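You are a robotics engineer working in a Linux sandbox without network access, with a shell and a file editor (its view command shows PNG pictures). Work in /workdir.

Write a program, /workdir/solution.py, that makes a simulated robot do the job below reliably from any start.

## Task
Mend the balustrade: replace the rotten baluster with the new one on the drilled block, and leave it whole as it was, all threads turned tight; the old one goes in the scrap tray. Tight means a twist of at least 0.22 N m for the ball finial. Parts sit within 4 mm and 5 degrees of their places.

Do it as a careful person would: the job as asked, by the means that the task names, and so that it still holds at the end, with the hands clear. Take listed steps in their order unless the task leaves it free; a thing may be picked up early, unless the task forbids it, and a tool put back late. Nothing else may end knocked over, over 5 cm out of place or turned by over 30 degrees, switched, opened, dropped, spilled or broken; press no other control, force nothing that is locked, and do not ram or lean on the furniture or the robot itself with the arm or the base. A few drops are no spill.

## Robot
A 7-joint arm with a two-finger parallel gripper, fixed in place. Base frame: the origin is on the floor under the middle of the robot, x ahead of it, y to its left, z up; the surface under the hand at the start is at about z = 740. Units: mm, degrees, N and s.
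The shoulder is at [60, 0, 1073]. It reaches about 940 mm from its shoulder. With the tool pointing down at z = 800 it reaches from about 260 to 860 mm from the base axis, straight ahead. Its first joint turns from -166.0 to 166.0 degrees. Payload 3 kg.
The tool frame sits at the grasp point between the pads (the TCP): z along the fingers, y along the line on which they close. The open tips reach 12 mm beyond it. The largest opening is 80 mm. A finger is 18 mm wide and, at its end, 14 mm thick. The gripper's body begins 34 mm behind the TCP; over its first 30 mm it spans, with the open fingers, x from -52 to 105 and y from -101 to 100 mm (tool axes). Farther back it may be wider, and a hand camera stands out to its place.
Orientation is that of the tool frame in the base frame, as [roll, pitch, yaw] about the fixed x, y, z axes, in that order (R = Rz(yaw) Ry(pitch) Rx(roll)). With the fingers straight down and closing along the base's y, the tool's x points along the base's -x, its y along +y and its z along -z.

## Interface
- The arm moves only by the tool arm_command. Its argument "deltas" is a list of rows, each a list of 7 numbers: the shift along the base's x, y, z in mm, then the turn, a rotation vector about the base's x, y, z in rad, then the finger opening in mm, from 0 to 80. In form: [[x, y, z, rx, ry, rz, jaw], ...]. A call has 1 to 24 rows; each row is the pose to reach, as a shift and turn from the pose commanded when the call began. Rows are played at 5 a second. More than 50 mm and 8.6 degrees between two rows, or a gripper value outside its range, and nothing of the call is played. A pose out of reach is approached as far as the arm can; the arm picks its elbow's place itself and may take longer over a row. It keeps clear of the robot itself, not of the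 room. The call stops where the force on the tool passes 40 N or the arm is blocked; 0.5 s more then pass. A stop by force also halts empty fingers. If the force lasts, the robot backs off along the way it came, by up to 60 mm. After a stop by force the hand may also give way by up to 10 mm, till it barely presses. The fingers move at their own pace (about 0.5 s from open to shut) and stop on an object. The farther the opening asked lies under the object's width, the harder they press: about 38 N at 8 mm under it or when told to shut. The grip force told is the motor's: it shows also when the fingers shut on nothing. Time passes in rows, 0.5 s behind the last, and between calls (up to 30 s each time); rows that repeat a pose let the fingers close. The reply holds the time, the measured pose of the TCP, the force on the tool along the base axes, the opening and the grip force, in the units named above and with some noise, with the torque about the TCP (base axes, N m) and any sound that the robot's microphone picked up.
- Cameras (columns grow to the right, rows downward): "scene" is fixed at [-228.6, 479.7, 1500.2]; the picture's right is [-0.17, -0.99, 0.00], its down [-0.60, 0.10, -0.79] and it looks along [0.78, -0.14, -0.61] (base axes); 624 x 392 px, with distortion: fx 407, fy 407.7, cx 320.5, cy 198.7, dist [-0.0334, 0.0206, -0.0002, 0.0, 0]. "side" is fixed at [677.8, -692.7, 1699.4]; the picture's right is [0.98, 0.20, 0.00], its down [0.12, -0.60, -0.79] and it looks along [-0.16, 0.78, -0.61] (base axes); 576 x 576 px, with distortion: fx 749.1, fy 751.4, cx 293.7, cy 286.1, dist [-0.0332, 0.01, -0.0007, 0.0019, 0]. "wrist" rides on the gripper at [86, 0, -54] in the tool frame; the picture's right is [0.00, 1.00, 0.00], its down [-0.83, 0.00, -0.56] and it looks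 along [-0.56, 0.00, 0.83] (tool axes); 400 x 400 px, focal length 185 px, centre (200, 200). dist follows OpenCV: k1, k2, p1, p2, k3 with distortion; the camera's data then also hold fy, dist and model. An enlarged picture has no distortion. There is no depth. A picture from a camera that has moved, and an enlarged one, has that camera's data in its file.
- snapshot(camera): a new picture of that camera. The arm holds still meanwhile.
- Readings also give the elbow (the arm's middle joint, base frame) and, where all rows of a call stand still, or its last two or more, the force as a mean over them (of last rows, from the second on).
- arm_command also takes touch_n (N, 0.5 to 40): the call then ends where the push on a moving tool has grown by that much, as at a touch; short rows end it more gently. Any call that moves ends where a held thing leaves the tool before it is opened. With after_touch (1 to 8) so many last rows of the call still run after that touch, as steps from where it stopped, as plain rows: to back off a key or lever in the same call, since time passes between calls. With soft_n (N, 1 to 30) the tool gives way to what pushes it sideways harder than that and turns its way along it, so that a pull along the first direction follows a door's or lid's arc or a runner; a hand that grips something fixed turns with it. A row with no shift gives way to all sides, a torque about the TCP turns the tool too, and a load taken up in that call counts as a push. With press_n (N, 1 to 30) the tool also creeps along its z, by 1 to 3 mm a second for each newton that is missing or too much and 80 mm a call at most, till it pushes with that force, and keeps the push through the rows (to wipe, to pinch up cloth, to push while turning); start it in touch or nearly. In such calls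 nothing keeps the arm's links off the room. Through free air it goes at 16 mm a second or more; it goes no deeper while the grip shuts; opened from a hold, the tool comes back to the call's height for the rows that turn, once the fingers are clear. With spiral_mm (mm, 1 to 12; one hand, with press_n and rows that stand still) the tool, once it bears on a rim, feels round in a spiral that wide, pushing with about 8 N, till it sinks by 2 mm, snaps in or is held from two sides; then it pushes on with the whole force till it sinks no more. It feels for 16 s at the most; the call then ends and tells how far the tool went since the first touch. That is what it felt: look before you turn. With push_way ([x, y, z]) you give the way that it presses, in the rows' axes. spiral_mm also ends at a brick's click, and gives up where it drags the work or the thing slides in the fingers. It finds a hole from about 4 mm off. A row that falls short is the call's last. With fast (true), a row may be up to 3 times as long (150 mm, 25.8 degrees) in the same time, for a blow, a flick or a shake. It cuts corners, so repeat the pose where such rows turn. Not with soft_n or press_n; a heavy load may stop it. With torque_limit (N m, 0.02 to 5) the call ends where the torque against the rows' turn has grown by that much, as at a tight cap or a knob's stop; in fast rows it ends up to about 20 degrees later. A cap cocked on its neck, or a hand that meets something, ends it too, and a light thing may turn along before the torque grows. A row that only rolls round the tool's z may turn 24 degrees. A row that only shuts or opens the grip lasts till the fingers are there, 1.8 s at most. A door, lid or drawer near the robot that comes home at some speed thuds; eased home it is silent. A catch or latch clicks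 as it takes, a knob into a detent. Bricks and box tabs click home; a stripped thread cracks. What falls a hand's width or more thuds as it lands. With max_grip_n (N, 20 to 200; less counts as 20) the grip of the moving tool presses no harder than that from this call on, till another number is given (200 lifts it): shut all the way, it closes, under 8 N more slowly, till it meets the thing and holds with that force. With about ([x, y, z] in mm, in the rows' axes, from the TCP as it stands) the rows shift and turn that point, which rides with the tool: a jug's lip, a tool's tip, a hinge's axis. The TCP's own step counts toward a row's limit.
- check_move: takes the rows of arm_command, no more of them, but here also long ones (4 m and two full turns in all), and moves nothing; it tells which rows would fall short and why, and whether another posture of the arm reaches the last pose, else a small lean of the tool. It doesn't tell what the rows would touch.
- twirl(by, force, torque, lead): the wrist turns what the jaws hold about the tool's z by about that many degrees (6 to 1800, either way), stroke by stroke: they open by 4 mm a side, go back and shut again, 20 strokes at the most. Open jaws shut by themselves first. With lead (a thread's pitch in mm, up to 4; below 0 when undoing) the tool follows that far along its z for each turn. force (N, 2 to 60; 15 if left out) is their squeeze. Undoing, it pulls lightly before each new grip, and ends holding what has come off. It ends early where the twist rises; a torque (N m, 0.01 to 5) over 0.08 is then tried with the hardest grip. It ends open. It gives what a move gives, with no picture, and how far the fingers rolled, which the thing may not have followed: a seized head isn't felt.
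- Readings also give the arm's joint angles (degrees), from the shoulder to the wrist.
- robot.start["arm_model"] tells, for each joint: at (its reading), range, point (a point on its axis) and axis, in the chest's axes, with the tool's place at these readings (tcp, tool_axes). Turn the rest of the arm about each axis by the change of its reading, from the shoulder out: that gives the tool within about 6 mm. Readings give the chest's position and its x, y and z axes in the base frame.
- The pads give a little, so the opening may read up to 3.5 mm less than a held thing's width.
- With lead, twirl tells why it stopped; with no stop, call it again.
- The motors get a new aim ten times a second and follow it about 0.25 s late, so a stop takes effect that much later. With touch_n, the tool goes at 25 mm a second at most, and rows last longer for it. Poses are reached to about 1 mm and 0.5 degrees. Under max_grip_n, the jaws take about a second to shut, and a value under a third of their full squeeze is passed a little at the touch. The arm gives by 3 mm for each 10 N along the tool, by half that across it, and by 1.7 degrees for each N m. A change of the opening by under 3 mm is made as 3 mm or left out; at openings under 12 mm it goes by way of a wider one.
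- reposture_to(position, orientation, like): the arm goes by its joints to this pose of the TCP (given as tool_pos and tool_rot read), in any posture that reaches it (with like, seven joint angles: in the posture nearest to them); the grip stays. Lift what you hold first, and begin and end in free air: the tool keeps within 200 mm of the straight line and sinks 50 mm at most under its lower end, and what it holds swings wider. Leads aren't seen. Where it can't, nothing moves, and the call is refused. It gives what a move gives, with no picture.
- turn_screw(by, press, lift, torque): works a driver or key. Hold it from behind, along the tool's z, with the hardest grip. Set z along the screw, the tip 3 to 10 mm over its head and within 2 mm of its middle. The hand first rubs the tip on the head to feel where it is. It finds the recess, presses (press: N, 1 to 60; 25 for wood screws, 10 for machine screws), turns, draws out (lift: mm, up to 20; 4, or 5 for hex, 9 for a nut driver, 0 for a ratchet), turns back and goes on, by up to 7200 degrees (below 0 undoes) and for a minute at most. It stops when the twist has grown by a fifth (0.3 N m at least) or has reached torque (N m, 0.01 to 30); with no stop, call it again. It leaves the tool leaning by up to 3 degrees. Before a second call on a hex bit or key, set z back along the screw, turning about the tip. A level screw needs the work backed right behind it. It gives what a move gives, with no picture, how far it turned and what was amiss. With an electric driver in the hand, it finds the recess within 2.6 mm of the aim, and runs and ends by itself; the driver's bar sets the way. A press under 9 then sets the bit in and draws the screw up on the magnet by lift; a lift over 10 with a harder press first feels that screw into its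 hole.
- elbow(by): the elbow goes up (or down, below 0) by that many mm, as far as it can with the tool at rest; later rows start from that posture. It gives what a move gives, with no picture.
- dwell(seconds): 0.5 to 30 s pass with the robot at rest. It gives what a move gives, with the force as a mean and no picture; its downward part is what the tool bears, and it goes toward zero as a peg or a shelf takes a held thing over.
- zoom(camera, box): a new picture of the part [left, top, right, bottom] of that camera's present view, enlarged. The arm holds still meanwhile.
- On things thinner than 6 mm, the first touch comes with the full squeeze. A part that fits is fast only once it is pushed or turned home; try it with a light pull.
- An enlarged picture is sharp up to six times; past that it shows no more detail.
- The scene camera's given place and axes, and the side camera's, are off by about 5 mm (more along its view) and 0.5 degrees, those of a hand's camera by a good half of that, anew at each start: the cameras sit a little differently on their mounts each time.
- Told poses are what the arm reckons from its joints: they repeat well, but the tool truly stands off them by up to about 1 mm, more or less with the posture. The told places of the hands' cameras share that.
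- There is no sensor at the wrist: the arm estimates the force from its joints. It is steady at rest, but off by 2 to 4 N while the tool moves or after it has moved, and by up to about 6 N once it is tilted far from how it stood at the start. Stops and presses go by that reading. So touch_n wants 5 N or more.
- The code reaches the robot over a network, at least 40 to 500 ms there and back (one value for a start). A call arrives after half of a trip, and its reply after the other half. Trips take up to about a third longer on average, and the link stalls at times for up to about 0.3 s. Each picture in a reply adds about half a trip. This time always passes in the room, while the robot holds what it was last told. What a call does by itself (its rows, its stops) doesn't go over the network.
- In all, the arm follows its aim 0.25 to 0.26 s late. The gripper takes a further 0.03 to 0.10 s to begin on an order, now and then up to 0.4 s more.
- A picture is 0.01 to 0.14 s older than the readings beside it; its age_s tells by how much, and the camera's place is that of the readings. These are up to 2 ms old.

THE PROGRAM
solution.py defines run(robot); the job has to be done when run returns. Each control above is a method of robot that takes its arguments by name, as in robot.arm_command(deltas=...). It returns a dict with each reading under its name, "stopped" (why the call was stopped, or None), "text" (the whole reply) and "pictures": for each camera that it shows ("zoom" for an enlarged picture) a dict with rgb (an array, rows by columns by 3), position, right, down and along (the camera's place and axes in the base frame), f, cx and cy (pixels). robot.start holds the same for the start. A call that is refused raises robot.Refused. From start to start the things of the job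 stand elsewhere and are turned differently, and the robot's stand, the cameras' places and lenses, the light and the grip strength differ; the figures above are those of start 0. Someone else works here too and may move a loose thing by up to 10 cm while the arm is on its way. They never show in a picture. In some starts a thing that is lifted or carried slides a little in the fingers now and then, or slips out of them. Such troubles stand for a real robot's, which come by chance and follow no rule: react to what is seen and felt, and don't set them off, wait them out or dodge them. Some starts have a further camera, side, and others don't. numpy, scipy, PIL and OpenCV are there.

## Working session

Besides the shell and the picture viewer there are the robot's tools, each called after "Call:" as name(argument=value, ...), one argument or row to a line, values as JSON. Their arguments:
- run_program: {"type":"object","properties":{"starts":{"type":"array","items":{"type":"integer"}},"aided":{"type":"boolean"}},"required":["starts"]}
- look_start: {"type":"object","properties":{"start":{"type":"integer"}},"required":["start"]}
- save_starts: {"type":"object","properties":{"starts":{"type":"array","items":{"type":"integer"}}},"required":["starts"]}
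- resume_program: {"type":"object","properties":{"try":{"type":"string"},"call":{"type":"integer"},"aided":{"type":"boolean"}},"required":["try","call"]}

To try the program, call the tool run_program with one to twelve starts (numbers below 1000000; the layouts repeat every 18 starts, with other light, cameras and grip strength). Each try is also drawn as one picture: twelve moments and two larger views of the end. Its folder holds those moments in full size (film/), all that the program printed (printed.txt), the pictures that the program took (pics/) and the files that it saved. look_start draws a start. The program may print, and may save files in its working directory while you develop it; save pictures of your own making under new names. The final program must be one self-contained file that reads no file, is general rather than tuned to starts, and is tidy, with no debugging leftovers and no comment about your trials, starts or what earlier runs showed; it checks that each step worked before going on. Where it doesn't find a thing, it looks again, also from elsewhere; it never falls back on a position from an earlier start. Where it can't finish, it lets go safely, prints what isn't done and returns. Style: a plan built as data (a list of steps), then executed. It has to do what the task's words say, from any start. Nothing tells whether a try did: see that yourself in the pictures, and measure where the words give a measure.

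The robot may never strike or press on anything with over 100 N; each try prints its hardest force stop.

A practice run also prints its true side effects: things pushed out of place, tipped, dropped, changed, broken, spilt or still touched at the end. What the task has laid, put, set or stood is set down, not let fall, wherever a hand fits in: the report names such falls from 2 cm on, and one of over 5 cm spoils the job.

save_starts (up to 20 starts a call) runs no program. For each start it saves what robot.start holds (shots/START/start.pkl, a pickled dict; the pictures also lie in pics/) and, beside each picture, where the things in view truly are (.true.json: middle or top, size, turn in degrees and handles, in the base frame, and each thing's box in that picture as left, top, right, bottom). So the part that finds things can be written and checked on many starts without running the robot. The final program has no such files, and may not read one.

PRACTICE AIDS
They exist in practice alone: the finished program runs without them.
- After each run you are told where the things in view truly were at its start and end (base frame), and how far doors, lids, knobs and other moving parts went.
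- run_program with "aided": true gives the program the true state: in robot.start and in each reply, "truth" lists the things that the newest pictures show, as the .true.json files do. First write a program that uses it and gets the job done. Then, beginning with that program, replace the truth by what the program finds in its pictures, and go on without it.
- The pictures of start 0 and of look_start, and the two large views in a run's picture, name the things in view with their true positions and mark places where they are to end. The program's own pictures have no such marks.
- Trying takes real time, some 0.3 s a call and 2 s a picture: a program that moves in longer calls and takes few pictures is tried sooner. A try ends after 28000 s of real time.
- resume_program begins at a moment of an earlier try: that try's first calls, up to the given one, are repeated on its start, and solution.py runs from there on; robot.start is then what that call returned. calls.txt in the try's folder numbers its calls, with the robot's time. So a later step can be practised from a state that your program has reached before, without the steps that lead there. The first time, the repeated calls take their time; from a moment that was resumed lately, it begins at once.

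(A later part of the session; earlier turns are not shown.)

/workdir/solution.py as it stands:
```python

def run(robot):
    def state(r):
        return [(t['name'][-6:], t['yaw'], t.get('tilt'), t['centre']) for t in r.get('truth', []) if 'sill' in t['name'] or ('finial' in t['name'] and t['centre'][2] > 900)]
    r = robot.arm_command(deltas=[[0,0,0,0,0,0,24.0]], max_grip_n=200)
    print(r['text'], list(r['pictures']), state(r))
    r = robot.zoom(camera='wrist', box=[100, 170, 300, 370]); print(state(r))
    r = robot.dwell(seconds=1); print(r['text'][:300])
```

```bash
cd /workdir && cat src/60_job.py src/90_plan.py src/20_parts.py
```

```text
# ---------------------------------------------------------------- finding things and getting about

TRAVEL_HEIGHT = 285.0       # over the bench, for the lowest point of the hand and its load
GOOD_FIT = 0.55
LEVEL = (0.3, 0.3)          # how far, in degrees, a standing thing may be off the level


class Workplace:
    """The things on the bench as the cameras show them, and safe ways among them."""

    def __init__(self, robot):
        self.arm = Arm(robot)
        self.eyes = Eyes(robot, self.arm)
        self.sill, self.tray, self.block = Part("sill", SILL), Part("tray", TRAY), Part("block", BLOCK)
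        self.balusters = [Part("baluster", BALUSTER, vec(x, 0, SILL_TOP + SHOULDER_Z)) for x in SOCKET_X]
        self.parts = {part.name: part for part in (
            Part("drilled rail", DRILLED_RAIL, vec(0, 0, POST_TOP + 7)),
            Part("handrail", HANDRAIL, vec(0, 0, POST_TOP + 25)),
            Part("first finial", FINIAL, vec(STUD_X[0], 0, POST_TOP + 36 + FINIAL_FOOT)),
            Part("second finial", FINIAL, vec(STUD_X[1], 0, POST_TOP + 36 + FINIAL_FOOT)))}
        self.things = [self.sill] + self.balusters + list(self.parts.values())
        self.sill.origin = vec(*Bench.MIDDLE[:2], BENCH_Z)
        for part in self.things[1:]:
            part.set_on(self.sill, part.home)
        self.bench, self.first_stand, self.views, self.cloud = None, None, [], {}

    def group(self, part):
        """The parts that stand and move together with this one, the carrying one first."""
        base = part.base or part
        return [base] + [thing for thing in self.things if thing.base is base]

    def besides(self, parts):
        return [thing for thing in self.things if thing not in parts]

    def obstacles(self, ignore):
        things = self.besides(list(ignore) + [self.arm.held])
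        for thing in things:
            if thing not in self.cloud:
                cloud = thing.local(thing.fill(10))
                self.cloud[thing] = cloud[TRAY_HOLLOW.distance(cloud) > 0] if thing is self.tray else cloud
        return np.vstack([thing.world(self.cloud[thing]) for thing in things]
                         + ([self.bench.points] if self.bench else []))

    def moving_bodies(self, pose, opening):
        held, bodies = self.arm.held, arm_bodies(pose, opening)
        return bodies + ([Body(held.name, [held.kind.hull], *self.arm.carried(pose))] if held else [])

    def gaps(self, pose, points, opening=None):
        """How far, up to 40 mm, the fingers, gripper, wrist, forearm and load stay from the points and the bench."""
        points, gaps = points[np.abs(points[:, :2] - pose.position[:2]).max(1) < 420], []
        for body in self.moving_bodies(pose, self.arm.jaw if opening is None else opening):
            lowest = body.fill(999)[:, 2].min()
            near = body.local(points[points[:, 2] > lowest - 40])
            over_bench = 4 * (lowest - BENCH_Z) if body.name in ("gripper", "wrist", "forearm") else 40.0
            gaps.append(min(40.0, over_bench, *(box.distance(near).min() for box in body.solids if len(near))))
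        return np.array(gaps)

    def worth(self, pose, points, opening=None):
        """How good a pose is to grip or let go in, with the way to it."""
        gap = min(self.gaps(pose.backed(back), points, opening)[:4].min() for back in (0, 65))
        return min(gap, 3 * gap) - pose.strain()

    def way_up(self, pose, points):
        """Where the hand has to go from pose so that it can rise without brushing or hooking anything."""
        wanted, choices = np.minimum(self.gaps(pose, points), 14) - 2, []
        ways = [-pose.axes[:, 2]] + [heading(angle) for angle in range(0, 360, 45)]
        for shift in [0 * UP] + [length * way for length in (30, 70, 120) for way in ways]:
            via = pose.shifted(shift)
            top = via.shifted(max(0, BENCH_Z + TRAVEL_HEIGHT - via.position[2]) * UP)
            lack = max(0, via.strain() - pose.strain() - 2) + max(
                0, *((wanted - self.gaps(p, points)).max() for p in pose.line_to(via, 15) + via.line_to(top, 15)))
            choices.append((lack + 0.03 * np.linalg.norm(shift), via))
            if lack == 0:
                break
        return min(choices, key=lambda choice: choice[0])[1]

    def route(self, goal):
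        """The poses that lead to goal: straight if that is short and clear, else over the top of all things."""
        start, points = self.arm.aim, self.obstacles([])
        if np.linalg.norm((goal.position - start.position)[:2]) < 160:
            straight = [pose.within_reach() for pose in start.line_to(goal, 20.0)[:-1]] + [goal]
            wanted = np.minimum(np.minimum(self.gaps(start, points), self.gaps(goal, points)), 22) - 3
            if all((self.gaps(pose, points) >= wanted).all() for pose in straight):
                return straight
        hang = max(pose.position[2] - body.fill(999)[:, 2].min()
                   for pose in start.line_to(goal, 999, 15) + [start] for body in self.moving_bodies(pose, 80))
        out, back = self.way_up(start, points), self.way_up(goal, points)
        ends = [vec(azimuth(p.position), np.linalg.norm((p.position - SHOULDER)[:2]),
                    max(p.position[2], BENCH_Z + TRAVEL_HEIGHT + hang), *p.angles) for p in (out, back)]
        poses = start.line_to(out, 10.0)
        for t in np.linspace(0, 1, 2 + int(abs(ends[1][0] - ends[0][0]) / 20)):
            side, radius, z, *angles = ends[0] + t * (ends[1] - ends[0])
            way = Pose(around_robot(side, radius, z), *angles).within_reach()
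            poses += [pose.within_reach() for pose in poses[-1].line_to(way, 40.0)]
        return poses + poses[-1].line_to(back, 20.0) + back.line_to(goal, 10.0)

    def hop(self, goal):
        self.arm.follow(self.route(goal))

    def travel(self, goal):
        """Go to goal; an elbow that has drifted aside is first put right, at a reach that suits the shoulder."""
        arm = self.arm
        if abs(arm.drift()) > 40:
            radius = 400 if arm.joints[1] < 0 else 640
            self.hop(Pose(around_robot(azimuth(arm.aim.position), radius, BENCH_Z + 480), arm.aim.yaw).within_reach())
            arm.straighten()
        self.hop(goal)

    def choose(self, options):
        """Of options (merit, poses to go through, ...), the best one that the joints allow."""
        options = sorted(options, key=lambda option: -option[0])
        for option in options[:20] if len(options) > 1 else []:
            merit, poses = option[:2]
            if merit > options[0][0] - 25 and self.arm.reaches(self.route(poses[0]) + poses[1:]):
                return option
        return options[0]

    def look_from_above(self, point, height, twist=0.0):
        """Bring the wrist camera this high over the bench and have it face point."""
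        yaw = azimuth(point) + twist
        position = point * [1, 1, 0] + (BENCH_Z + height) * UP
        self.travel(Pose(position - 0.25 * (position[2] - point[2]) * heading(yaw), yaw, -8).within_reach())

    def seek(self, views, parts, reach, turns, enough=GOOD_FIT):
        """Search for parts around their present place. Returns whether they were found; else they stay."""
        poses = [part.pose() for part in parts]
        if search(views, parts, self.besides(parts), reach, turns, count=8) > enough:
            return True
        for part, pose in zip(parts, poses):
            part.put(*pose)
        return False

    def confirm(self, views, parts, spread, axes=np.eye(3)):
        """Fit parts near their present place. Returns whether they were seen there; else they stay."""
        poses = [part.pose() for part in parts]
        if fit(views, parts, self.things, spread, axes) > GOOD_FIT:
            return True
        for part, pose in zip(parts, poses):
            part.put(*pose)
        return False

    def locate(self, part):
        """Look where a part is now, searching from other places if need be. Returns whether it had moved."""
        before, lookout = part.fill(999), self.arm.aim
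        group = sorted(self.group(part), key=lambda thing: thing is self.block)
        views = [self.eyes.close_up(group)]
        found = self.confirm(views, group, (5, 5, 0.5, 0, 0, 10 if part.kind is FINIAL and part.lies() else 1.5))
        if found and part.base is self.sill:
            found = self.confirm(views, [part], (1.5, 1.5, 0.5, *LEVEL, 0.5))
        if not found:
            self.look_for(part, group)
        moved = np.abs(part.fill(999) - before).max() > 8
        if not moved and self.arm.aim is not lookout:
            self.hop(lookout)
        return moved

    def look_for(self, part, group):
        """Search for a part and those that stand with it: from here, from above, then all over the bench."""
        turns = np.arange(-45, 46, 5.0) if len(group[0].turns()) > 1 else [0.0]
        for twist in (None, 0, 90, -90):
            if twist is not None:
                self.look_from_above(part.origin, 400, twist)
            if self.seek([self.eyes.snapshot("wrist")], group, 140, turns):
                return
        if part in self.parts.values():
            self.find_anew(part)
        elif not self.seek(self.sweep(0) + self.sweep(90), group, 600, turns):
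            raise Trouble(f"the {part.name} is not to be seen")

    def seats(self, part):
        """How a part could sit on its seat after a fall, also halfway down: the carrying part, place and axes."""
        home, depth = part.home, part.kind.depth
        if part.kind is FINIAL:
            return [(self.sill, home + THREAD_DEPTH * UP, np.eye(3))]
        if part.kind is BALUSTER:
            on_block = [(self.block, (BLOCK_TOP + SHOULDER_Z) * UP, np.eye(3))] if part.tint == "wood" else []
            return on_block + ([(self.sill, home, np.eye(3))] if home is not None else [])
        ends = itertools.product(np.linspace(0, depth, 5), repeat=2)
        return [(self.sill, home + (a + b) / 2 * UP, turn([0, (a - b) / np.ptp(STUD_X), 0])) for a, b in ends]

    def find_rest(self, views, part, reach):
        """Put a part where and how it matches the pictures best. Returns the share of its outline seen there."""
        below, found = part.origin * [1, 1, 0] + self.sill.origin[2] * UP, []

        def rate(base, spread, doubt=0.0):
            seen = fit(views, [part], self.things, spread)
            merit = seen + 0.5 * tint_share(views, part, self.things, part.tint) - doubt
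            found.append((merit, seen, base, part.pose()))

        for base, place, axes in self.seats(part):
            part.put(base.world(place), base.axes @ axes)
            rate(base, (2, 2, 3, 1, 1, 1))
        for tilt, slope, level in part.kind.rests:
            part.put(below + (level + part.kind.height(tilt, slope)) * UP, tipped(tilt, slope))
            if not search(views, [part], self.besides([part]), reach, part.turns(), count=8):
                continue
            origin, axes = part.pose()
            if slope or 0 < tilt < 80:      # it leans on something
                for roll in (0, 45, 90, -45) if slope else (0,):
                    part.put(origin, axes @ tipped(roll))
                    fit(views, [part], self.things, (8, 8, 10, 6, 6, 4))
                    rate(None, (3, 3, 3, 4, 4, 2), doubt=0.08)
            else:
                rate(None, (3, 3, 4, *LEVEL, 4))
        _, seen, part.base, pose = max(found, key=lambda entry: entry[0])
        part.put(*pose)
        return seen

    def find_anew(self, part):
        """Find a part that has fallen or been moved: back in a seat, or wherever it has come to rest."""
        last, views = part.pose(), []
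        for twists, reach in (((-40, 50), 200), ((140, -90), 350), ((), 1100)):
            for twist in twists:
                self.look_from_above(last[0] * [1, 1, 0] + BENCH_Z * UP, 420, twist)
                views.append(self.eyes.snapshot("wrist"))
            views += [] if twists else self.sweep(0) + self.sweep(90)
            part.base = None
            self.confirm(views, self.group(self.sill), (5, 5, 0.5, 0, 0, 1.5))
            if self.find_rest(views, part, reach) > GOOD_FIT - 0.15:
                closer = []
                for twist in (-70, 30, 130):
                    self.look_from_above(part.origin, 330, twist)
                    closer.append(self.eyes.close_up([part]))
                if self.find_rest(closer, part, 40) > GOOD_FIT:
                    return
            part.put(*last)
        raise Trouble(f"the {part.name} is not to be found")

    def sweep(self, twist):
        """Wrist pictures along that stretch of the bench which lies within reach."""
        sides = np.arange(-150, 151, 5.0)
        ring = np.array([[around_robot(side, radius) for side in sides] for radius in range(400, 751, 25)])
        bench = np.max([view.tint_at("bench", ring, view.clear_of([]))[0] for view in self.eyes.first], axis=0)
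        sides = np.r_[sides[bench.sum(0) > 3], azimuth(self.sill.origin)]
        views = []
        for side in np.linspace(sides.min() + 10, sides.max() - 10, 2 + int(np.ptp(sides) / 50)):
            self.look_from_above(around_robot(side, 680), 470, twist)
            views.append(self.eyes.snapshot("wrist"))
        return views

    def find_balustrade(self):
        """Find the balustrade, and set the wrist camera right by looking at it from several sides."""
        frame, views = self.group(self.sill), self.eyes.first
        for twist in (0, 90, None):
            move_together(frame, self.sill.origin, (Bench.MIDDLE - self.sill.origin) * [1, 1, 0], np.eye(3))
            if self.seek(views, frame, 800, HALF_TURN, enough=0.3):
                self.look_from_above(self.sill.origin + 130 * UP, 480)
                self.views = [self.eyes.snapshot("wrist")]
                if self.seek(self.views, frame, 140, np.arange(-20, 21, 5.0)):
                    break
            if twist is None:
                raise Trouble("the balustrade was not found")
            views = self.sweep(twist)
        for twist in (140, 30, -80):
            self.look_from_above(self.sill.origin + 130 * UP, 350, twist)
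            self.views.append(self.eyes.snapshot("wrist"))
        if fit(self.views, frame, [], (4, 4, 1.5, 0.1, 0.1, 1), camera=self.eyes.cameras["wrist"]) < GOOD_FIT:
            raise Trouble("the balustrade does not look as it should")
        self.first_stand = self.sill.at(*self.sill.pose())

    def survey(self):
        """Find the tray and the new baluster, the free places on the bench, and what is in the way."""
        new = self.parts["new baluster"] = Part("new baluster", BALUSTER)
        self.block.origin = self.tray.origin = vec(*Bench.MIDDLE[:2], self.sill.origin[2])
        new.set_on(self.block, (BLOCK_TOP + SHOULDER_Z) * UP)
        missing = [([self.tray], HALF_TURN), ([new, self.block], [0.0])]
        for twist in (0, 90, -60):
            self.views += self.sweep(twist)
            self.eyes.cameras["wrist"].learn_bench(self.views)
            for parts, turns in list(missing):
                if self.seek(self.views, parts, 800, turns):
                    self.things += parts
                    missing.remove((parts, turns))
            if not missing:
                self.bench = Bench(self.views, self.things, self.sill.origin[2])
                return
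        raise Trouble(f"the {missing[0][0][0].name} was not found")


# ---------------------------------------------------------------- the job

class Job(Threading):
    """The steps of the plan. Each can be taken up again from whatever state a trouble has left."""

    def take_off_finial(self, name):
        finial = self.parts[name]
        if finial.base is self.sill:
            self.unscrew(finial)
        elif finial.origin[2] > BENCH_Z + POST_TOP:     # it has fallen onto the handrail
            self.take(finial, LEANS)
        if finial is self.arm.held:
            self.set_down(finial)

    def take_off_rail(self, name):
        rail = self.parts[name]
        if rail.origin[2] > BENCH_Z + SILL_TOP:
            self.take(rail)
            self.set_down(rail)

    def find_rotten(self):
        """The rotten baluster is the one that has lost the colour of wood."""
        views, facing = [], wrap(self.sill.yaw() + 90 - azimuth(self.sill.origin), 0, 180)
        for twist in (facing, facing / 2 + 20, facing / 2 - 20):
            behind = self.sill.origin + 60 * heading(azimuth(self.sill.origin) + twist)
            self.look_from_above(behind + 60 * UP, 320, twist)
            self.locate(self.sill)
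            views.append(self.eyes.close_up(self.balusters))
            shares = [tint_share(views, baluster, self.things, "wood") for baluster in self.balusters]
            if sorted(shares)[1] > min(shares) + 0.3:
                rotten = self.parts["rotten baluster"] = self.balusters[int(np.argmin(shares))]
                rotten.name, rotten.tint = "rotten baluster", "grey"
                self.parts["new baluster"].home = rotten.home
                return
        raise Trouble("no baluster looks rotten")

    def lies_in_tray(self, part):
        ends = self.tray.local(part.world([TIP_Z * UP, -TIP_Z * UP]))
        return TRAY.hull.distance(ends).max() < 0

    def scrap(self, name):
        part = self.parts[name]
        if part is not self.arm.held and not self.lies_in_tray(part):
            self.take(part, [self.lean_for(part.grip_point() + 30 * UP)],
                      lambda pose: self.facing(pose.yaw) - 0.3 * abs(pose.lean))
        if part is self.arm.held:
            self.lay_in_tray(part)
        self.look_from_above(self.tray.origin, 300)
        if not self.confirm([self.eyes.close_up([self.tray])], [part], (20, 20, 2, 0, 0, 15)):
            self.find_anew(part)
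        if not self.lies_in_tray(part):
            raise Trouble(f"the {name} does not lie in the tray")
        part.base = self.tray

    def sits(self, part):
        """Whether a baluster or rail is in its place on the sill."""
        ends = np.array([(-100, 0, 0), (100, 0, 0)]) * (not part.kind.round)
        return part.base is self.sill and np.abs(self.sill.local(part.world(ends)) - ends - part.home).max() < 3

    def put_baluster_in(self, name):
        part = self.parts[name]
        home = self.sill.world(part.home)
        points = self.obstacles([part])

        @functools.cache
        def suits_socket(lean):
            poses = [Pose(home + part.kind.grip * UP, yaw, lean).backed(6) for yaw in self.socket_yaws(home)]
            worth = max(self.worth(pose, points, part.kind.opening) for pose in poses) if abs(lean) < 75 else 0
            return 38 * np.clip(worth / 5, 0, 1)

        for _ in range(3):
            if self.sits(part):
                return
            if part is not self.arm.held:
                self.take(part, [self.lean_for(part.grip_point(), home + 90 * UP)],
                          lambda pose: part.lies() and suits_socket(round(part.upright_lean(pose))))
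            if abs(self.arm.pose_for(home, 0).lean) < 75:
                return self.seat(part)
            self.set_down(part)
        raise Trouble(f"the {name} cannot be brought upright")

    def put_rail_back(self, name):
        rail = self.parts[name]

        def suits_sill(pose):
            return -Pose.of(self.sill.world(rail.home), yawed(self.sill.yaw() - rail.yaw()) @ pose.axes).strain()

        if not self.sits(rail):
            self.take(rail, bonus=suits_sill)
            self.seat(rail)

    def screw_on(self, name):
        finial = self.parts[name]
        lean, low, high = self.stroke_range(finial)
        if finial.base is not self.sill:
            self.fetch(finial, lean)
        elif finial.slack >= FREE_AFTER:    # it has fallen onto its stud
            self.unscrew(finial)
        if finial is self.arm.held:
            self.start_thread(finial, low, high)
        self.tighten(finial, lean, low, high)

    def set_straight(self):
        """Turning the finials nudges the whole balustrade: ease it up by the handrail and back to where it stood."""
        arm, sill, rail, first = self.arm, self.sill, self.parts["handrail"], self.first_stand
        studs = [(x, 0, 0) for x in STUD_X]
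        for _ in range(3):
            self.look_from_above(sill.origin + 130 * UP, 350)
            self.locate(sill)
            if np.linalg.norm((sill.world(studs) - first.world(studs))[:, :2], axis=1).max() < 2.5:
                return
            self.reach_for(rail, lambda: self.grips(rail))
            self.shut_on(rail, max_grip_n=200)
            start, shift, angle = arm.aim, (first.origin - sill.origin) * [1, 1, 0], wrap(first.yaw() - sill.yaw())
            goal = Pose(start.position + shift, start.yaw + angle, start.lean, start.roll)
            for pose in (start.shifted(6 * UP), goal.shifted(6 * UP), goal.shifted(-1.5 * UP)):
                arm.move(pose, step=1.5, angle_step=0.5)
            move_together(self.group(sill), sill.origin, shift, yawed(angle))
            self.release(rail)

    def inspect(self):
        """Look whether each part sits in its place."""
        views = []
        for twist in (-50, 50):
            self.look_from_above(self.sill.origin + 130 * UP, 350, twist)
            self.locate(self.sill)
            views.append(self.eyes.snapshot("wrist"))
        for name in ("new baluster", "handrail", "first finial", "second finial"):
            if fit(views, [self.parts[name]], self.things, (1, 1, 0.7, *LEVEL, 0.3)) < GOOD_FIT - 0.1:
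                raise Trouble(f"the {name} is not seen in its place")

    def recover(self):
        """After a trouble: draw the hand back, and find what has slipped. Only a baluster stays in the hand."""
        arm = self.arm
        if arm.held and arm.held.kind is not BALUSTER:
            self.set_down(arm.held)
        if arm.held:
            arm.set_jaw(arm.jaw, max_grip_n=200)
        elif arm.tool.position[2] < BENCH_Z + TRAVEL_HEIGHT:
            arm.set_jaw(max(arm.jaw, min(80, arm.opening + 18)))
            arm.move(arm.aim.backed(45).within_reach(), step=12)
        if arm.lost:
            self.find_anew(arm.lost)
            arm.lost = None

    def let_go(self):
        if self.arm.held:
            self.set_down(self.arm.held)

    def stand_clear(self):
        self.look_from_above(around_robot(azimuth(self.arm.aim.position), 550), 450)


PLAN = [
    ("find the balustrade", Job.find_balustrade),
    ("look the bench over", Job.survey),
    ("unscrew the first finial", Job.take_off_finial, "first finial"),
    ("unscrew the second finial", Job.take_off_finial, "second finial"),
    ("lift the handrail off", Job.take_off_rail, "handrail"),
    ("lift the drilled rail off", Job.take_off_rail, "drilled rail"),
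    ("find the rotten baluster", Job.find_rotten),
    ("lay the rotten baluster in the tray", Job.scrap, "rotten baluster"),
    ("put the new baluster in", Job.put_baluster_in, "new baluster"),
    ("put the drilled rail back", Job.put_rail_back, "drilled rail"),
    ("put the handrail back", Job.put_rail_back, "handrail"),
    ("screw the second finial tight", Job.screw_on, "second finial"),
    ("screw the first finial tight", Job.screw_on, "first finial"),
    ("set the balustrade straight", Job.set_straight),
    ("check the balustrade", Job.inspect),
    ("stand clear", Job.stand_clear),
]
RETRIES = 3


def attempt(title, *actions):
    """Carry the actions out in turn. Returns whether all went well."""
    try:
        for action in actions:
            action()
    except Exception as trouble:    # whatever it was, the hand still has to let go safely
        print(f"{title}: {trouble}")
        return False
    return True


def run(robot):
    job = Job(robot)
    for number, (title, step, *arguments) in enumerate(PLAN):
        action = functools.partial(step, job, *arguments)
        if not (attempt(title, action) or any(attempt(title, job.recover, action) for _ in range(RETRIES))):
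            attempt("let go", job.let_go)
            attempt("stand clear", job.stand_clear)
            print("Not done: " + "; ".join(entry[0] for entry in PLAN[number:]))
            return
    print("The balustrade is mended.")
# ---------------------------------------------------------------- the parts (mm)

STUD_X = (-135.0, 135.0)
SOCKET_X = (-81.0, -27.0, 27.0, 81.0)
SILL_TOP, POST_TOP, STUD_TOP = 36.0, 166.0, 211.0
SHOULDER_Z, TIP_Z = 65.0, 77.5          # a baluster's shoulders and tenon tips, from its middle
FINIAL_FOOT = 28.6                      # from the middle of the ball down to the finial's foot
THREAD_PITCH, THREAD_DEPTH = 1.25, 7.5
BLOCK_TOP, TRAY_FLOOR = 24.0, 4.0
HALF_TURN = np.arange(0, 180, 7.5)
RAIL_RESTS = [(0, 0, 0), (90, 0, 0), (0, 0, POST_TOP + 14)] + [(0, slope, 0) for slope in range(6, 60, 8)]

HALF_BALUSTER = [(11.2, 1.2), (10.5, 2.6), (7, 6.4), (8.2, 16), (13, 41), (12.3, 47.4), (8.2, 53.2), (11.4, 56.2),
                 (11.4, SHOULDER_Z), (6.1, SHOULDER_Z + 0.01), (6.1, 71), (5.4, 73.5), (3.5, TIP_Z)]


class Kind:
    """A sort of part: its solids, and how it is gripped.

    grip: from its origin up to the grip; width: between the pads; opening: of the fingers on their way to it;
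    depth: of its seat; rests: how it may come to rest after a fall, as tilt, slope and level over the bench.
    The first rest is the one in which it lies flat.
    """

    def __init__(self, solids, tint="wood", grip=0.0, width=0.0, opening=0.0, depth=0.0, rests=()):
        self.solids, self.tint, self.rests = solids, tint, rests
        self.grip, self.width, self.opening, self.depth = grip, width, opening, depth
        self.round = isinstance(solids[0], Lathe)
        self.points = np.vstack([solid.fill(5) for solid in solids])
        self.hull = Box(self.points.min(0), self.points.max(0))

    def height(self, tilt=0.0, slope=0.0):
        """How high its origin is over what it rests on, when it is tipped like this."""
        return -(self.points @ tipped(tilt, slope).T)[:, 2].min()


STUDS = {x: Lathe([(4, POST_TOP), (4, STUD_TOP - 2), (2.9, STUD_TOP)], x) for x in STUD_X}
SOCKETS = {x: Hole(x, SILL_TOP, 6.5) for x in SOCKET_X}
SILL = Kind([Box((-165, -42.5, 0), (165, 42.5, SILL_TOP)), *STUDS.values(), *SOCKETS.values()]
            + [Box((x - 17, -17, SILL_TOP), (x + 17, 17, POST_TOP)) for x in STUD_X])
BALUSTER = Kind([Lathe([(r, -z) for r, z in HALF_BALUSTER[::-1]] + HALF_BALUSTER)],
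                grip=51, width=24.5, opening=42, depth=12.5,
                rests=[(tilt, 0, level) for tilt in (90, 72, 50, 25) for level in (0, SILL_TOP)])
DRILLED_RAIL = Kind([Box((-160, -19, -7), (160, 19, 7))]
                    + [Hole(x, 7, 5) for x in STUD_X] + [Hole(x, 7, 6.5) for x in SOCKET_X],
                    grip=8, width=38, opening=62, depth=45, rests=RAIL_RESTS)
HANDRAIL = Kind([Box((-172.5, -25, -11), (172.5, 25, 11), 2.0)] + [Hole(x, 11, 5) for x in STUD_X],
                grip=4, width=50, opening=74, depth=31, rests=RAIL_RESTS)
FINIAL = Kind([Lathe([(15, -FINIAL_FOOT), (15, -23.8), (7.5, -17.1), (8.2, -14.8), (13.5, -10.2), (16.7, -3.1),
                      (17, 2.9), (13.7, 11.2), (8, 15.6), (2.3, 17.1)])],
              width=33.5, opening=52, depth=2,
              rests=[(tilt, 0, level) for tilt in (86, 0) for level in (0, SILL_TOP, POST_TOP + 36)])
BLOCK = Kind([Bound([(48, 0), (48, BLOCK_TOP)])], tint="grey")
TRAY = Kind([Pan((-59, -104, 0), (59, 104, 29), 1.5)], tint="red")
TRAY_HOLLOW = Box((-48, -93, 1), (48, 93, 99))


class Part(Body):
    """A thing of the job.

    base is the part that carries it and home its place on the sill; slack is how many degrees a finial is undone.
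    """

    def __init__(self, name, kind, home=None):
        super().__init__(name, kind.solids, tint=kind.tint)
        self.kind, self.home, self.base, self.slack = kind, home, None, 0.0

    def set_on(self, base, place):
        self.base = base
        self.put(base.world(place), base.axes)

    def lies(self):
        return self.tilt() > 12

    def is_on_edge(self):
        return not self.kind.round and abs(self.axes[2, 1]) > 0.5

    def long_axis(self):
        return self.axes[:, 2 if self.kind.round else 0]

    def turns(self):
        """The turns about the upright that make the part look different."""
        if self.lies() if self.kind.round else abs(self.axes[2, 0]) > 0.05:
            return np.r_[HALF_TURN, HALF_TURN + 180]
        return [0.0] if self.kind.round else HALF_TURN

    def upright_lean(self, grip):
        """The lean at which the tool, once it holds the part in this grip, has it upright."""
        head = self.axes[:, 2] * (-1 if self.kind is BALUSTER and self.local(grip.position)[2] < 0 else 1)
        return grip.lean - math.degrees(math.atan2(-head @ heading(grip.yaw), head[2]))

    def is_righted_by(self, grip):
        """Whether the hand, from this grip, can turn the part upright and still stay off the bench."""
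        return -68 < self.upright_lean(grip) < 48 and abs(grip.axes[:, 1] @ self.axes[:, 2]) < 0.2

    def opening(self):
        """How wide the fingers are on their way to the part; a lying finial may be taken end to end."""
        return self.kind.opening + 12 * (self.kind is FINIAL and self.lies())

    def grip_point(self):
        return self.world(self.kind.grip * UP)

    def guides(self):
        """The studs or the socket that the part goes onto."""
        if not self.kind.round:
            return list(STUDS.values())
        return [{**STUDS, **SOCKETS}[self.home[0]]]
```

```bash
cd /workdir && sed -n 40,250p src/70_skills.py; cat dev/mk.sh; cat dev/lg.sh; cat dev/debug.py
```

```text
        def nearest(grip):
            return min(grips(), key=lambda pose: np.linalg.norm(np.r_[pose.angles - grip.angles,
                                                                      pose.position - grip.position]))

        for _ in range(5):
            points, arm.jaw = self.obstacles([part]), part.opening()
            merit, (grip,) = self.choose([(self.worth(pose, points) + bonus(pose), [pose]) for pose in grips()])
            if merit < -90:
                raise Trouble(f"the {part.name} is out of reach")
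            lookout = grip.backed(65) if part.kind.round else grip.shifted(150 * UP + 50 * grip.axes[:, 0])
            self.travel(lookout.within_reach())
            if self.locate(part):
                continue
            grip = nearest(grip)
            self.hop(grip.backed(42))
            if not arm.feel(grip, 8) and self.confirm([self.eyes.close_up([part])], [part], (2, 2, 0.5, *LEVEL, 1)):
                arm.move(nearest(grip))
                return
            arm.move(grip.backed(42))
        raise Trouble(f"the fingers did not get round the {part.name}")

    def shut_on(self, part, **options):
        self.arm.set_jaw(part.kind.width - 9.5, **options)
        if not -3.5 < self.arm.opening - part.kind.width < 3.5 + part.opening() - part.kind.opening:
            raise Trouble(f"the fingers did not get hold of the {part.name}")

    def lift(self, part):
        """Draw the gripped part up and out of its seat."""
        tool = self.arm.tool
        across = tool.axes[:, 1]
        if part.kind is BALUSTER and part.local(tool.position)[2] < 0:
            part.axes = part.axes @ tipped(180)
        if abs(part.axes[:, 2] @ across) < 0.7:
            part.origin = part.origin - (part.grip_point() - tool.position) @ across * across
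        self.arm.pick_up(part)
        base, part.base = part.base, None
        if base and not part.kind.round and part.tilt() > 1:
            self.level(part)
        if not self.arm.pull(14 + (part.kind.depth if base else 0)):
            self.give_up(part, "does not come away")

    def level(self, rail):
        """Raise the low end of a held rail that is cocked on the studs."""
        aim, rotation = self.arm.aim, swing(rail.axes[:, 2], UP)
        pivot = max(rail.world([(x, 0, 0) for x in STUD_X]), key=lambda end: end[2])
        self.arm.feel(Pose.of(pivot + rotation @ (aim.position - pivot), rotation @ aim.axes, aim.yaw), 20)

    def give_up(self, part, why):
        """Let go of a part that is stuck; how it sits then has to be found out."""
        self.arm.lost = part
        self.release(part)
        raise Trouble(f"the {part.name} {why}")

    def ease(self, part, points):
        """How well the fingers can take a part as it lies; a rail on its edge they cannot."""
        if part.is_on_edge():
            return -math.inf
        return min(15, max(self.worth(pose, points, part.opening()) for pose in self.grips(part)))

    def rakes(self, part, way, points):
        """Poses with the shut fingertips behind or on a lying part, to draw it along way; each with its merit."""
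        body = part.fill(5)
        run = (body - part.origin) @ part.long_axis()
        for offset in (0, -0.3, 0.3, -0.6, 0.6):
            section = body[np.abs(run - offset * run.max()) < 15]
            middle = section.mean(0)
            back = middle * [1, 1, 0] + ((section - middle) @ way).min() * way
            height = max(self.sill.origin[2] + 19, section[:, 2].max() - 5)
            for behind, side, lean in itertools.product((18, 9, 0, -9), (0, 180), LYING_LEANS):
                if lean * heading(side)[0] <= 0:
                    point = back - behind * way + height * UP
                    pose = Pose(point, wrap(bearing(way) + side, azimuth(point) + 45), lean)
                    end = pose.shifted(RAKE * way)
                    worth = min(8, self.worth(pose, points, 0), self.worth(end, points, 0))
                    yield worth + 0.4 * behind - 10 * abs(offset) - 0.1 * abs(lean), [pose, end]

    def rake_out(self, part):
        """Draw a hemmed-in part to where it can be gripped; that also tips a rail over which stands on its edge."""
        arm = self.arm
        for _ in range(4):
            points, options = self.obstacles([part]), []
            ease = self.ease(part, points)
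            for side in (-1, 1) if ease < -25 else ():
                way, there = side * unit(np.cross(UP, part.long_axis())), copy.copy(part)
                there.put(part.origin + RAKE * way, part.axes)
                if not part.kind.round:
                    there.put(there.origin * [1, 1, 0] + (BENCH_Z + part.kind.height()) * UP, yawed(part.yaw()))
                later, room = self.ease(there, points), there.kind.hull.distance(there.local(points)).min()
                if later > ease + 5:
                    options += [(merit + 0.3 * later + min(room, 0), poses)
                                for merit, poses in self.rakes(part, way, points) if merit > -25]
            if not options:
                return
            start, end = self.choose(options)[1]
            arm.jaw = 0
            self.travel(start.shifted(45 * UP))
            arm.feel(start, 6)
            arm.feel(end.at_height(max(end.position[2], arm.aim.position[2] - 3)), 16)
            arm.move(arm.aim.shifted(45 * UP))
            arm.jaw = 80
            self.find_anew(part)

    def take(self, part, leans=(0,), bonus=lambda pose: 0.0):
        if not part.base and (part.lies() or not part.kind.round):
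            self.rake_out(part)
        if part.is_on_edge():
            raise Trouble(f"the {part.name} does not lie flat")
        self.reach_for(part, lambda: self.grips(part, leans), bonus)
        self.shut_on(part, max_grip_n=200)
        self.lift(part)

    def check_hold(self):
        """Look how the held part lies in the fingers now: it may have slid down or swung."""
        part = self.arm.held
        if fit_held(self.eyes.close_up([part]), part, self.things, self.arm.tool.axes) < GOOD_FIT:
            raise Trouble(f"the {part.name} does not lie in the fingers as it should")
        self.arm.take_hold(part)

    def release(self, part):
        self.arm.let_go(part.opening())
        self.arm.move(self.arm.aim.backed(45), step=12)

    def resting_pose(self, part, place, yaw):
        """The pose that has the held part on place: upright, or nearly, if the hand has room for that; else lying."""
        upright = self.arm.pose_for(place, yaw)
        tilt = np.clip(upright.lean, -56, 30) - upright.lean
        if abs(upright.lean) > 40 if part.kind is BALUSTER else abs(tilt) > 20 or abs(upright.roll) > 12:
            return self.arm.pose_lying(place, yaw)
        return self.arm.pose_for(place + part.kind.height(tilt) * UP, yaw, tilt)

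    def free_places(self, part, reserved, twists):
        """Free places on the bench for a part, as merit, place and the tool's yaw; the roomy ones come first."""
        bench, hull, others = self.bench, part.kind.hull, self.besides([part])
        room = np.minimum(bench.room, bench.distance_to(others + reserved))
        tall = [thing for thing in others if thing.fill(999)[:, 2].max() > BENCH_Z + 100]
        elbow_room = np.minimum(bench.distance_to(tall), bench.distance_from(bench.height >= 100) + 60)
        places = bench.grid[::2, ::2][room[::2, ::2] > 30]
        places = places[np.abs(np.linalg.norm((places - SHOULDER)[:, :2], axis=1) - 560) < 190]
        sides = np.array([azimuth(place) for place in places])
        length = {FINIAL: 0.0, BALUSTER: TIP_Z}.get(part.kind, hull.high[0] - hull.high[1] / 2)
        spine, options = np.linspace(-length, length, 23)[:, None, None], []
        for twist in twists:
            ways = np.array([heading(side + twist) for side in sides]).reshape(-1, 3)
            margins = room[bench.cells(places + spine * ways)].min(0) - hull.high[1]
            merits = (np.minimum(margins, 50) + 0.25 * np.minimum(elbow_room[bench.cells(places)], 210)
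                      - 0.02 * np.linalg.norm(places - self.sill.origin, axis=1))
            options += [(merits[k], places[k], sides[k] + twist) for k in np.flatnonzero(margins > 12)]
        if not options:
            raise Trouble(f"there is no room on the bench for the {part.name}")
        spread = np.random.default_rng(0).uniform(0, 12, len(options))
        return [options[k] for k in np.argsort([-option[0] for option in options] - spread)[:300]]

    def spot_for_rail(self, rail, reserved):
        """A stand-in for a rail at the place on the bench that would suit it best."""
        points, best = self.obstacles([rail]), (-math.inf, None)
        for merit, place, yaw in self.free_places(rail, reserved, range(-90, 181, 10)):
            spot = rail.at(place + rail.kind.height() * UP, yawed(yaw))
            pose = Pose(spot.origin + rail.kind.grip * UP, yaw)
            if merit + 40 - pose.strain() > best[0]:
                best = max(best, (merit + self.worth(pose, points, rail.kind.opening), spot), key=lambda b: b[0])
        return best[1]

    def parking(self, part):
        """Where to put the held part, and the tool's yaw there. That leaves room for the rails still to come off."""
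        arm, points, reserved, options = self.arm, self.obstacles([]), [], []
        for rail in self.things:
            if rail.base is self.sill and not rail.kind.round and self.parts["new baluster"].base is not self.sill:
                reserved.append(self.spot_for_rail(rail, reserved))
        outward = 5 < arm.pose_for(part.origin, 0).lean < 28
        twists = range(-40, 41, 20) if outward else range(-90, 181, 30 if part.kind.round else 10)
        for merit, place, yaw in self.free_places(part, reserved, twists):
            pose = self.resting_pose(part, place, yaw)
            if options and merit + 40 - pose.strain() < max(option[0] for option in options) - 5:
                continue
            worth, there = self.worth(pose, points, part.opening()), copy.copy(part)
            there.put(*arm.carried(pose))
            if there.tilt() > 45:
                regrips = [self.worth(grip, points) for grip in self.grips(there) if there.is_righted_by(grip)]
                worth = min(worth, max(regrips, default=-100))
            options.append((merit + worth, [pose], place, yaw))
        return self.choose(options)[2:]

    def set_down(self, part):
        """Put the held part on a free place on the bench."""
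        arm = self.arm
        for _ in range(3):
            place, yaw = self.parking(part)
            self.travel(self.resting_pose(part, place, yaw).shifted(55 * UP))
            self.check_hold()
            pose = self.resting_pose(part, place, yaw)
            arm.move(pose.shifted(50 * UP))
            arm.feel(pose.shifted(-2 * UP), 6)
            if arm.tool.position[2] < pose.position[2] + 3.5:
                part.put(*arm.carried(arm.tool.at_height(pose.position[2])))
                if not part.lies():
                    part.axes = swing(part.axes[:, 2], UP) @ part.axes
                return self.release(part)
            self.bench.room[self.bench.distance_to([part]) < 20] = 0
            arm.move(arm.aim.shifted(50 * UP))
        raise Trouble(f"the {part.name} could not be set down")

    def sight_guides(self, part, lookout):
        """From lookout(), find exactly where the studs or the socket for the held part are."""
        for _ in range(4):
            self.travel(lookout().within_reach())
            if self.locate(self.sill):
                continue
            guides = Body("guides", part.guides(), *self.sill.pose(), tint="grey")
            spread = (1.5, 1.5, 0.2, 0, 0, 0 if part.kind.round else 0.5)
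            if fit([self.eyes.close_up([guides])], [guides], self.things, spread) > GOOD_FIT - 0.15:
# mk.sh [final] | mk.sh RUNDIR FIRSTSTEP ENDSTEP
cd /workdir
if [ "$1" = final ]; then cat src/[1-9]*.py > solution.py; else cat src/[1-9]*.py dev/debug.py > solution.py; fi
if [ -n "$2" ]; then d=$(ls -d /workdir/runs/$1*); echo "_RESUME = ('$d', $2, $3)" >> solution.py; basename $d; grep -m1 "== $2 " $d/log.txt; fi
python3 -c "import solution"; rm -rf __pycache__
if [ -n "$DROPS" ]; then echo "_DROPS[:] = [$DROPS]" >> solution.py; fi
# lg.sh RUN [from-step] : compact log
d=$(ls -d /workdir/runs/$1*|head -1); awk -v k="== ${2:-}" 'index($0,k){f=1} f' $d/log.txt | grep -v 'search<' | grep -v 'stroke<' | grep -v 'rate<' | sed -E 's/ Tz [-0-9.]+//; s/ +/ /g; s/\[ /[/g' | cut -c1-${W:-170}


# ======== development logging (not part of the solution)
import pickle, inspect, traceback, os
np.set_printoptions(precision=1, suppress=True, linewidth=200)
_S = dict(clock=0, n=0, calls=0, rec=[], truth=None, log=None, job=None, k=0)
def _log(*a):
    print('%5.1f #%d' % (_S['clock'], _S['calls']), *a, file=_S['log'], flush=True)
def _swivel(r):
    axes = Rotation.from_euler('xyz', r['tool_rot'], degrees=True).as_matrix()
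    span = unit(Pose.of(vec(*r['tool_pos']), axes).wrist()[0] - SHOULDER); e = vec(*r['elbow']) - SHOULDER
    side = unit(np.cross(UP, span)); return math.degrees(math.atan2(e @ side, e @ np.cross(span, side)))
class _Robot:
    def __init__(s, r): s.r, s.start, s.Refused = r, r.start, r.Refused
    def __getattr__(s, name):
        def call(**kw):
            r = getattr(s.r, name)(**kw); _S['calls'] += 1
            _S['clock'] = r.get('clock', _S['clock']); _S['truth'] = r.get('truth', _S['truth'])
            if name == 'check_move' and 'short' in r['text']: _log('   check', r['text'][-110:])
            if 'limit at 40' in (r.get('stopped') or ''): _log('   FORCE', r['stopped'])
            if name == 'reposture_to': _log('   reposture', r['joint angles'], r['stopped'])
            if name == 'arm_command':
                who = [f.function for f in inspect.stack()[3:9] if f.function not in ('_f', 'follow')]
                ex = [l for l in r['text'].split('\n') if l.startswith(('sound', 'heard', 'out of reach')) or 'leant' in l]
                _log('  ', '<'.join(who[:3]), len(kw['deltas']), {k: v for k, v in kw.items() if k != 'deltas'} or '', vec(*r['tool_pos']), 'F', vec(*r['ft_force']), 'Tz', r['torque'][2], 'w', r['gripper_width'], (r['stopped'] or '')[:90], r.get('sound', ''), *ex, 'J', ' '.join('%d' % a for a in r['joint angles']), 'sw %d' % _swivel(r))
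            return r
        return call
_view = Eyes.view
def _v(self, name, pic):
    v = _view(self, name, pic); t = self.arm.tool; v.n = _S['n']; _S['n'] += 1
    _S['rec'].append(dict(pic=pic, p=t.position, R=t.axes, w=self.arm.opening, camera=name, truth=_S['truth'])); return v
Eyes.view = _v
_fit = fit
_fits = []
def fit(views, bodies, others, spread, *a, **k):
    before = bodies[0].pose(); who = [f.function for f in inspect.stack()[1:4]]
    cam = views[0].camera
    entry = dict(views=[v.n for v in views], bodies=[(b.name, *b.pose()) for b in bodies], others=[(b.name, *b.pose()) for b in others if b not in bodies], spread=spread, axes=a, cam=(cam.shift, cam.rotation, cam.bench_colour), who=who, guides=[float(s.origin[0]) if hasattr(s,'origin') else float(s.centre[0]) for s in bodies[0].solids] if bodies[0].name == 'guides' else None)
    r = _fit(views, bodies, others, spread, *a, **k); b = bodies[0]
    if who[0] in ('fit_held', 'search', 'find_rest'): return r
    return _note(views, bodies, entry, who, before, r)
_held = fit_held
def fit_held(view, part, others, axes):
    cam = view.camera; before = part.pose(); who = ['check_hold'] + [f.function for f in inspect.stack()[2:4]]
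    entry = dict(views=[view.n], bodies=[(part.name, *before)], others=[(b.name, *b.pose()) for b in others if b is not part], spread=(3,.5,3,.3,3,.3), axes=(axes,), cam=(cam.shift, cam.rotation, cam.bench_colour), who=who, guides=None)
    return _note([view], [part], entry, who, before, _held(view, part, others, axes))
def _note(views, bodies, entry, who, before, r):
    b = bodies[0]
    entry.update(after=[b.pose() for b in bodies], share=r); _fits.append(entry)
    tr = ''
    if _S['truth']:
        ts = [t for t in _S['truth'] if t.get('centre') and (b.name.split()[-1] in t['name'])]
        if ts:
            t = min(ts, key=lambda t: np.linalg.norm(vec(*t['centre']) - b.origin)); tr = 'true %s %s %s' % (t['centre'], t['yaw'], t.get('tilt'))
    _log('fit%d' % (len(_fits) - 1), '<'.join(who[:2]), 'v%d' % views[-1].n, b.name, len(bodies), '%.2f' % r, b.origin, 'yaw %.1f tilt %.1f' % (b.yaw(), b.tilt()), 'd', b.origin - before[0], tr)
    return r
_KINDS = {k: v for k, v in globals().items() if isinstance(v, Kind)}
class _P(pickle.Pickler):
    def persistent_id(s, o):
        if isinstance(o, _Robot): return 'robot'
        if isinstance(o, View): return 'view'
        if isinstance(o, type) and o.__name__ in globals() and globals()[o.__name__] is o and o.__module__ == Kind.__module__: return 'g:' + o.__name__
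        for k, v in _KINDS.items():
            if o is v: return 'g:' + k
            if o is v.solids: return 's:' + k
class _U(pickle.Unpickler):
    def persistent_load(s, i): return _S['robot'] if i == 'robot' else None if i == 'view' else _Job if i == 'g:Job' else globals()[i[2:]] if i[0] == 'g' else globals()[i[2:]].solids
_Job = Job
def _wrap(k, title, step):
    def f(job, *a):
        _S['job'] = job; _S['k'] = k; _log('==', k, title)
        if k > 1 and not os.path.exists('state%d.pkl' % k):
            globals()['Job'] = _Job
            with open('state%d.pkl' % k, 'wb') as o: _P(o).dump((job, _S['calls']))
        return step(job, *a)
    return f
PLAN = [(t, _wrap(k, t, s), *a) for k, (t, s, *a) in enumerate(PLAN)]
_RESUME = None
_DROPS = []
_LOST = None
_lift = Handling.lift
def _l(self, part):
    key = (part.name, part.base is self.sill); _lift(self, part)
    if _DROPS and _DROPS[0] == 'random':
        rng = _S.setdefault('rng', np.random.default_rng(int(1000 * abs(sum(_S['robot'].start['joint angles']))) + int(_S['robot'].start['pictures']['wrist']['rgb'].sum()))); done = _S.setdefault('done', set())
        p = _DROPS[1].get(part.name.split()[-1], 0) * (1 if key[1] or 'new' in part.name else 0.3)
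        if key not in done and rng.uniform() < p: _DROPS.append((part.name, (*rng.uniform(-2, 2, 2), rng.uniform(25, 70)), rng.uniform(-2, 2)))
        done.add(key)
    if _DROPS and _DROPS[0] == 'timed':
        rng = _S.setdefault('rng', np.random.default_rng(int(1000 * abs(sum(_S['robot'].start['joint angles']))) + int(_S['robot'].start['pictures']['wrist']['rgb'].sum()))); done = _S.setdefault('done', set())
        key = (part.name, _S['k'] > 7); _S['fuse'] = None
        if key not in done and rng.uniform() < _DROPS[1].get(part.name.split()[-1], 0): _S['fuse'] = int(rng.integers(1, 32))
        done.add(key)
    for d in list(_DROPS):
        if isinstance(d, tuple) and d[0] == part.name:
            _DROPS.remove(d); a = self.arm
            a.move(Pose(a.aim.position + vec(*d[1]), a.aim.yaw, a.aim.lean + d[2], a.aim.roll))
            a.held = None; a.lost = part; a.set_jaw(min(80, part.kind.width + 25)); raise Trouble('dropped ' + part.name)
Handling.lift = _l
_follow = Arm.follow
def _f(self, poses):
    if self.held and _S.get('fuse'):
        if _S['fuse'] <= len(poses):
            _follow(self, poses[:_S['fuse']]); _S['fuse'] = None; part = self.lost = self.held; self.held = None
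            self.set_jaw(min(80, part.kind.width + 25)); raise Trouble('dropped %s at %s' % (part.name, self.tool.position.round()))
        _S['fuse'] -= len(poses)
    return _follow(self, poses)
Arm.follow = _f
_choose = Workplace.choose
def _c(self, options):
    r = _choose(self, options); _log('   choose', inspect.stack()[1].function, '%.0f' % r[0], r[1][0].angles); return r
Workplace.choose = _c
_attempt = attempt
def attempt(title, *actions):
    def guard(a):
        def g():
            try: a()
            except Trouble: raise
            except Exception: print(traceback.format_exc()[-900:]); raise
        return g
    return _attempt(title, *map(guard, actions))
_run = run
_print = print
def print(*a, **k):
    if 'file' not in k: _print('%5.1f #%d !!' % (_S['clock'], _S['calls']), *a, file=_S['log'], flush=True)
    _print(*a, **k)
def run(robot):
    _S['log'] = open('log.txt', 'w')
    try:
        _S['robot'] = r = _Robot(robot)
        if _RESUME:
            job, _S['calls'] = _U(open('%s/state%d.pkl' % _RESUME[:2], 'rb')).load()
            job.views = []; job.eyes.first = [job.eyes.snapshot('scene')]; job.arm.pick_lean = 0; job.arm.joints = vec(*robot.start['joint angles'])
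            if not getattr(job, 'first_stand', None): job.first_stand = _U(open('%s/state2.pkl' % _RESUME[0], 'rb')).load()[0].sill
            if _LOST:
                a = job.arm; a.read(robot.start, azimuth(vec(*robot.start['tool_pos'])) + 45); a.aim = a.tool; a.jaw = 80; job.parts[_LOST].base = None; job.find_anew(job.parts[_LOST])
            globals()['Job'] = lambda robot: job
            PLAN[:] = PLAN[_RESUME[1]:_RESUME[2]]
        _run(r)
    except Exception: print(traceback.format_exc()[-900:])
    finally: pickle.dump(_S['rec'], open('rec.pkl', 'wb')); pickle.dump(_fits, open('fits.pkl', 'wb')); _S['log'].close()
```

```bash
cd /workdir && sh dev/mk.sh; d=$(ls -d runs/057_start118*); cat $d/printed.txt; ls $d $d/film; grep -n '!!\|== ' $d/log.txt | cut -c1-150
```

```text
lift the drilled rail off: the drilled rail slipped out
put the new baluster in: the new baluster slipped out
put the new baluster in: the new baluster is not to be found
put the new baluster in: the arm was stopped (the pose was not reached)
put the new baluster in: the arm was stopped (the pose was not reached)
Not done: put the new baluster in; put the drilled rail back; put the handrail back; screw the second finial tight; screw the first finial tight; set the balustrade straight; check the balustrade; stand clear
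runs/057_start118:
calls.txt
film
film.png
fits.pkl
log.txt
pics
printed.txt
rec.pkl
solution.py
state2.pkl
state3.pkl
state4.pkl
state5.pkl
state6.pkl
state7.pkl
state8.pkl

runs/057_start118/film:
00_0s.png
01_41s.png
02_66s.png
03_100s.png
04_149s.png
05_215s.png
06_267s.png
07_371s.png
08_517s.png
09_692s.png
10_778s.png
11_898s.png
1:  0.0 #0 == 0 find the balustrade
7: 20.8 #8 == 1 look the bench over
12: 35.7 #16 == 2 unscrew the first finial
119:269.9 #117 == 3 unscrew the second finial
219:501.5 #211 == 4 lift the handrail off
240:543.9 #230 == 5 lift the drilled rail off
253:563.5 #241 !! lift the drilled rail off: the drilled rail slipped out
372:595.5 #251 == 5 lift the drilled rail off
373:595.5 #251 == 6 find the rotten baluster
376:619.5 #254 == 7 lay the rotten baluster in the tray
403:664.7 #279 == 8 put the new baluster in
416:685.4 #291 !! put the new baluster in: the new baluster slipped out
505:834.8 #337 !! put the new baluster in: the new baluster is not to be found
533:872.7 #348 == 8 put the new baluster in
539:891.2 #353 !! put the new baluster in: the arm was stopped (the pose was not reached)
542:894.0 #355 !! put the new baluster in: the arm was stopped (the pose was not reached)
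544:898.0 #356 !! Not done: put the new baluster in; put the drilled rail back; put the handrail back; screw the second finial tight; screw the first 
```

```bash
cd /workdir && d=$(ls -d runs/057_start124*); cat $d/printed.txt;  grep -n '!!\|== ' $d/log.txt | cut -c1-150
```

```text
put the new baluster in: the new baluster slipped out
screw the second finial tight: the second finial slipped out
The second finial is tight at 0.48 N m.
screw the first finial tight: the first finial is not to be found
screw the first finial tight: the first finial is not to be found
screw the first finial tight: the first finial is not to be found
screw the first finial tight: the first finial is not to be found
Not done: screw the first finial tight; set the balustrade straight; check the balustrade; stand clear
1:  0.0 #0 == 0 find the balustrade
7: 21.0 #8 == 1 look the bench over
11: 34.7 #14 == 2 unscrew the first finial
88:192.3 #85 == 3 unscrew the second finial
166:350.3 #157 == 4 lift the handrail off
185:386.3 #174 == 5 lift the drilled rail off
203:421.5 #190 == 6 find the rotten baluster
206:425.9 #193 == 7 lay the rotten baluster in the tray
231:474.3 #216 == 8 put the new baluster in
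244:498.2 #228 !! put the new baluster in: the new baluster slipped out
271:524.2 #238 == 8 put the new baluster in
299:579.7 #264 == 9 put the drilled rail back
323:626.3 #287 == 10 put the handrail back
345:667.7 #308 == 11 screw the second finial tight
357:690.4 #319 !! screw the second finial tight: the second finial slipped out
377:716.1 #331 == 11 screw the second finial tight
450:865.9 #401 !! The second finial is tight at 0.48 N m.
452:867.6 #402 == 12 screw the first finial tight
524:1011.0 #455 !! screw the first finial tight: the first finial is not to be found
525:1011.0 #455 == 12 screw the first finial tight
598:1159.7 #509 !! screw the first finial tight: the first finial is not to be found
599:1159.7 #509 == 12 screw the first finial tight
672:1308.9 #563 !! screw the first finial tight: the first finial is not to be found
673:1308.9 #563 == 12 screw the first finial tight
747:1472.5 #626 !! screw the first finial tight: the first finial is not to be found
749:1480.4 #627 !! Not done: screw the first finial tight; set the balustrade straight; check the balustrade; stand clear
```

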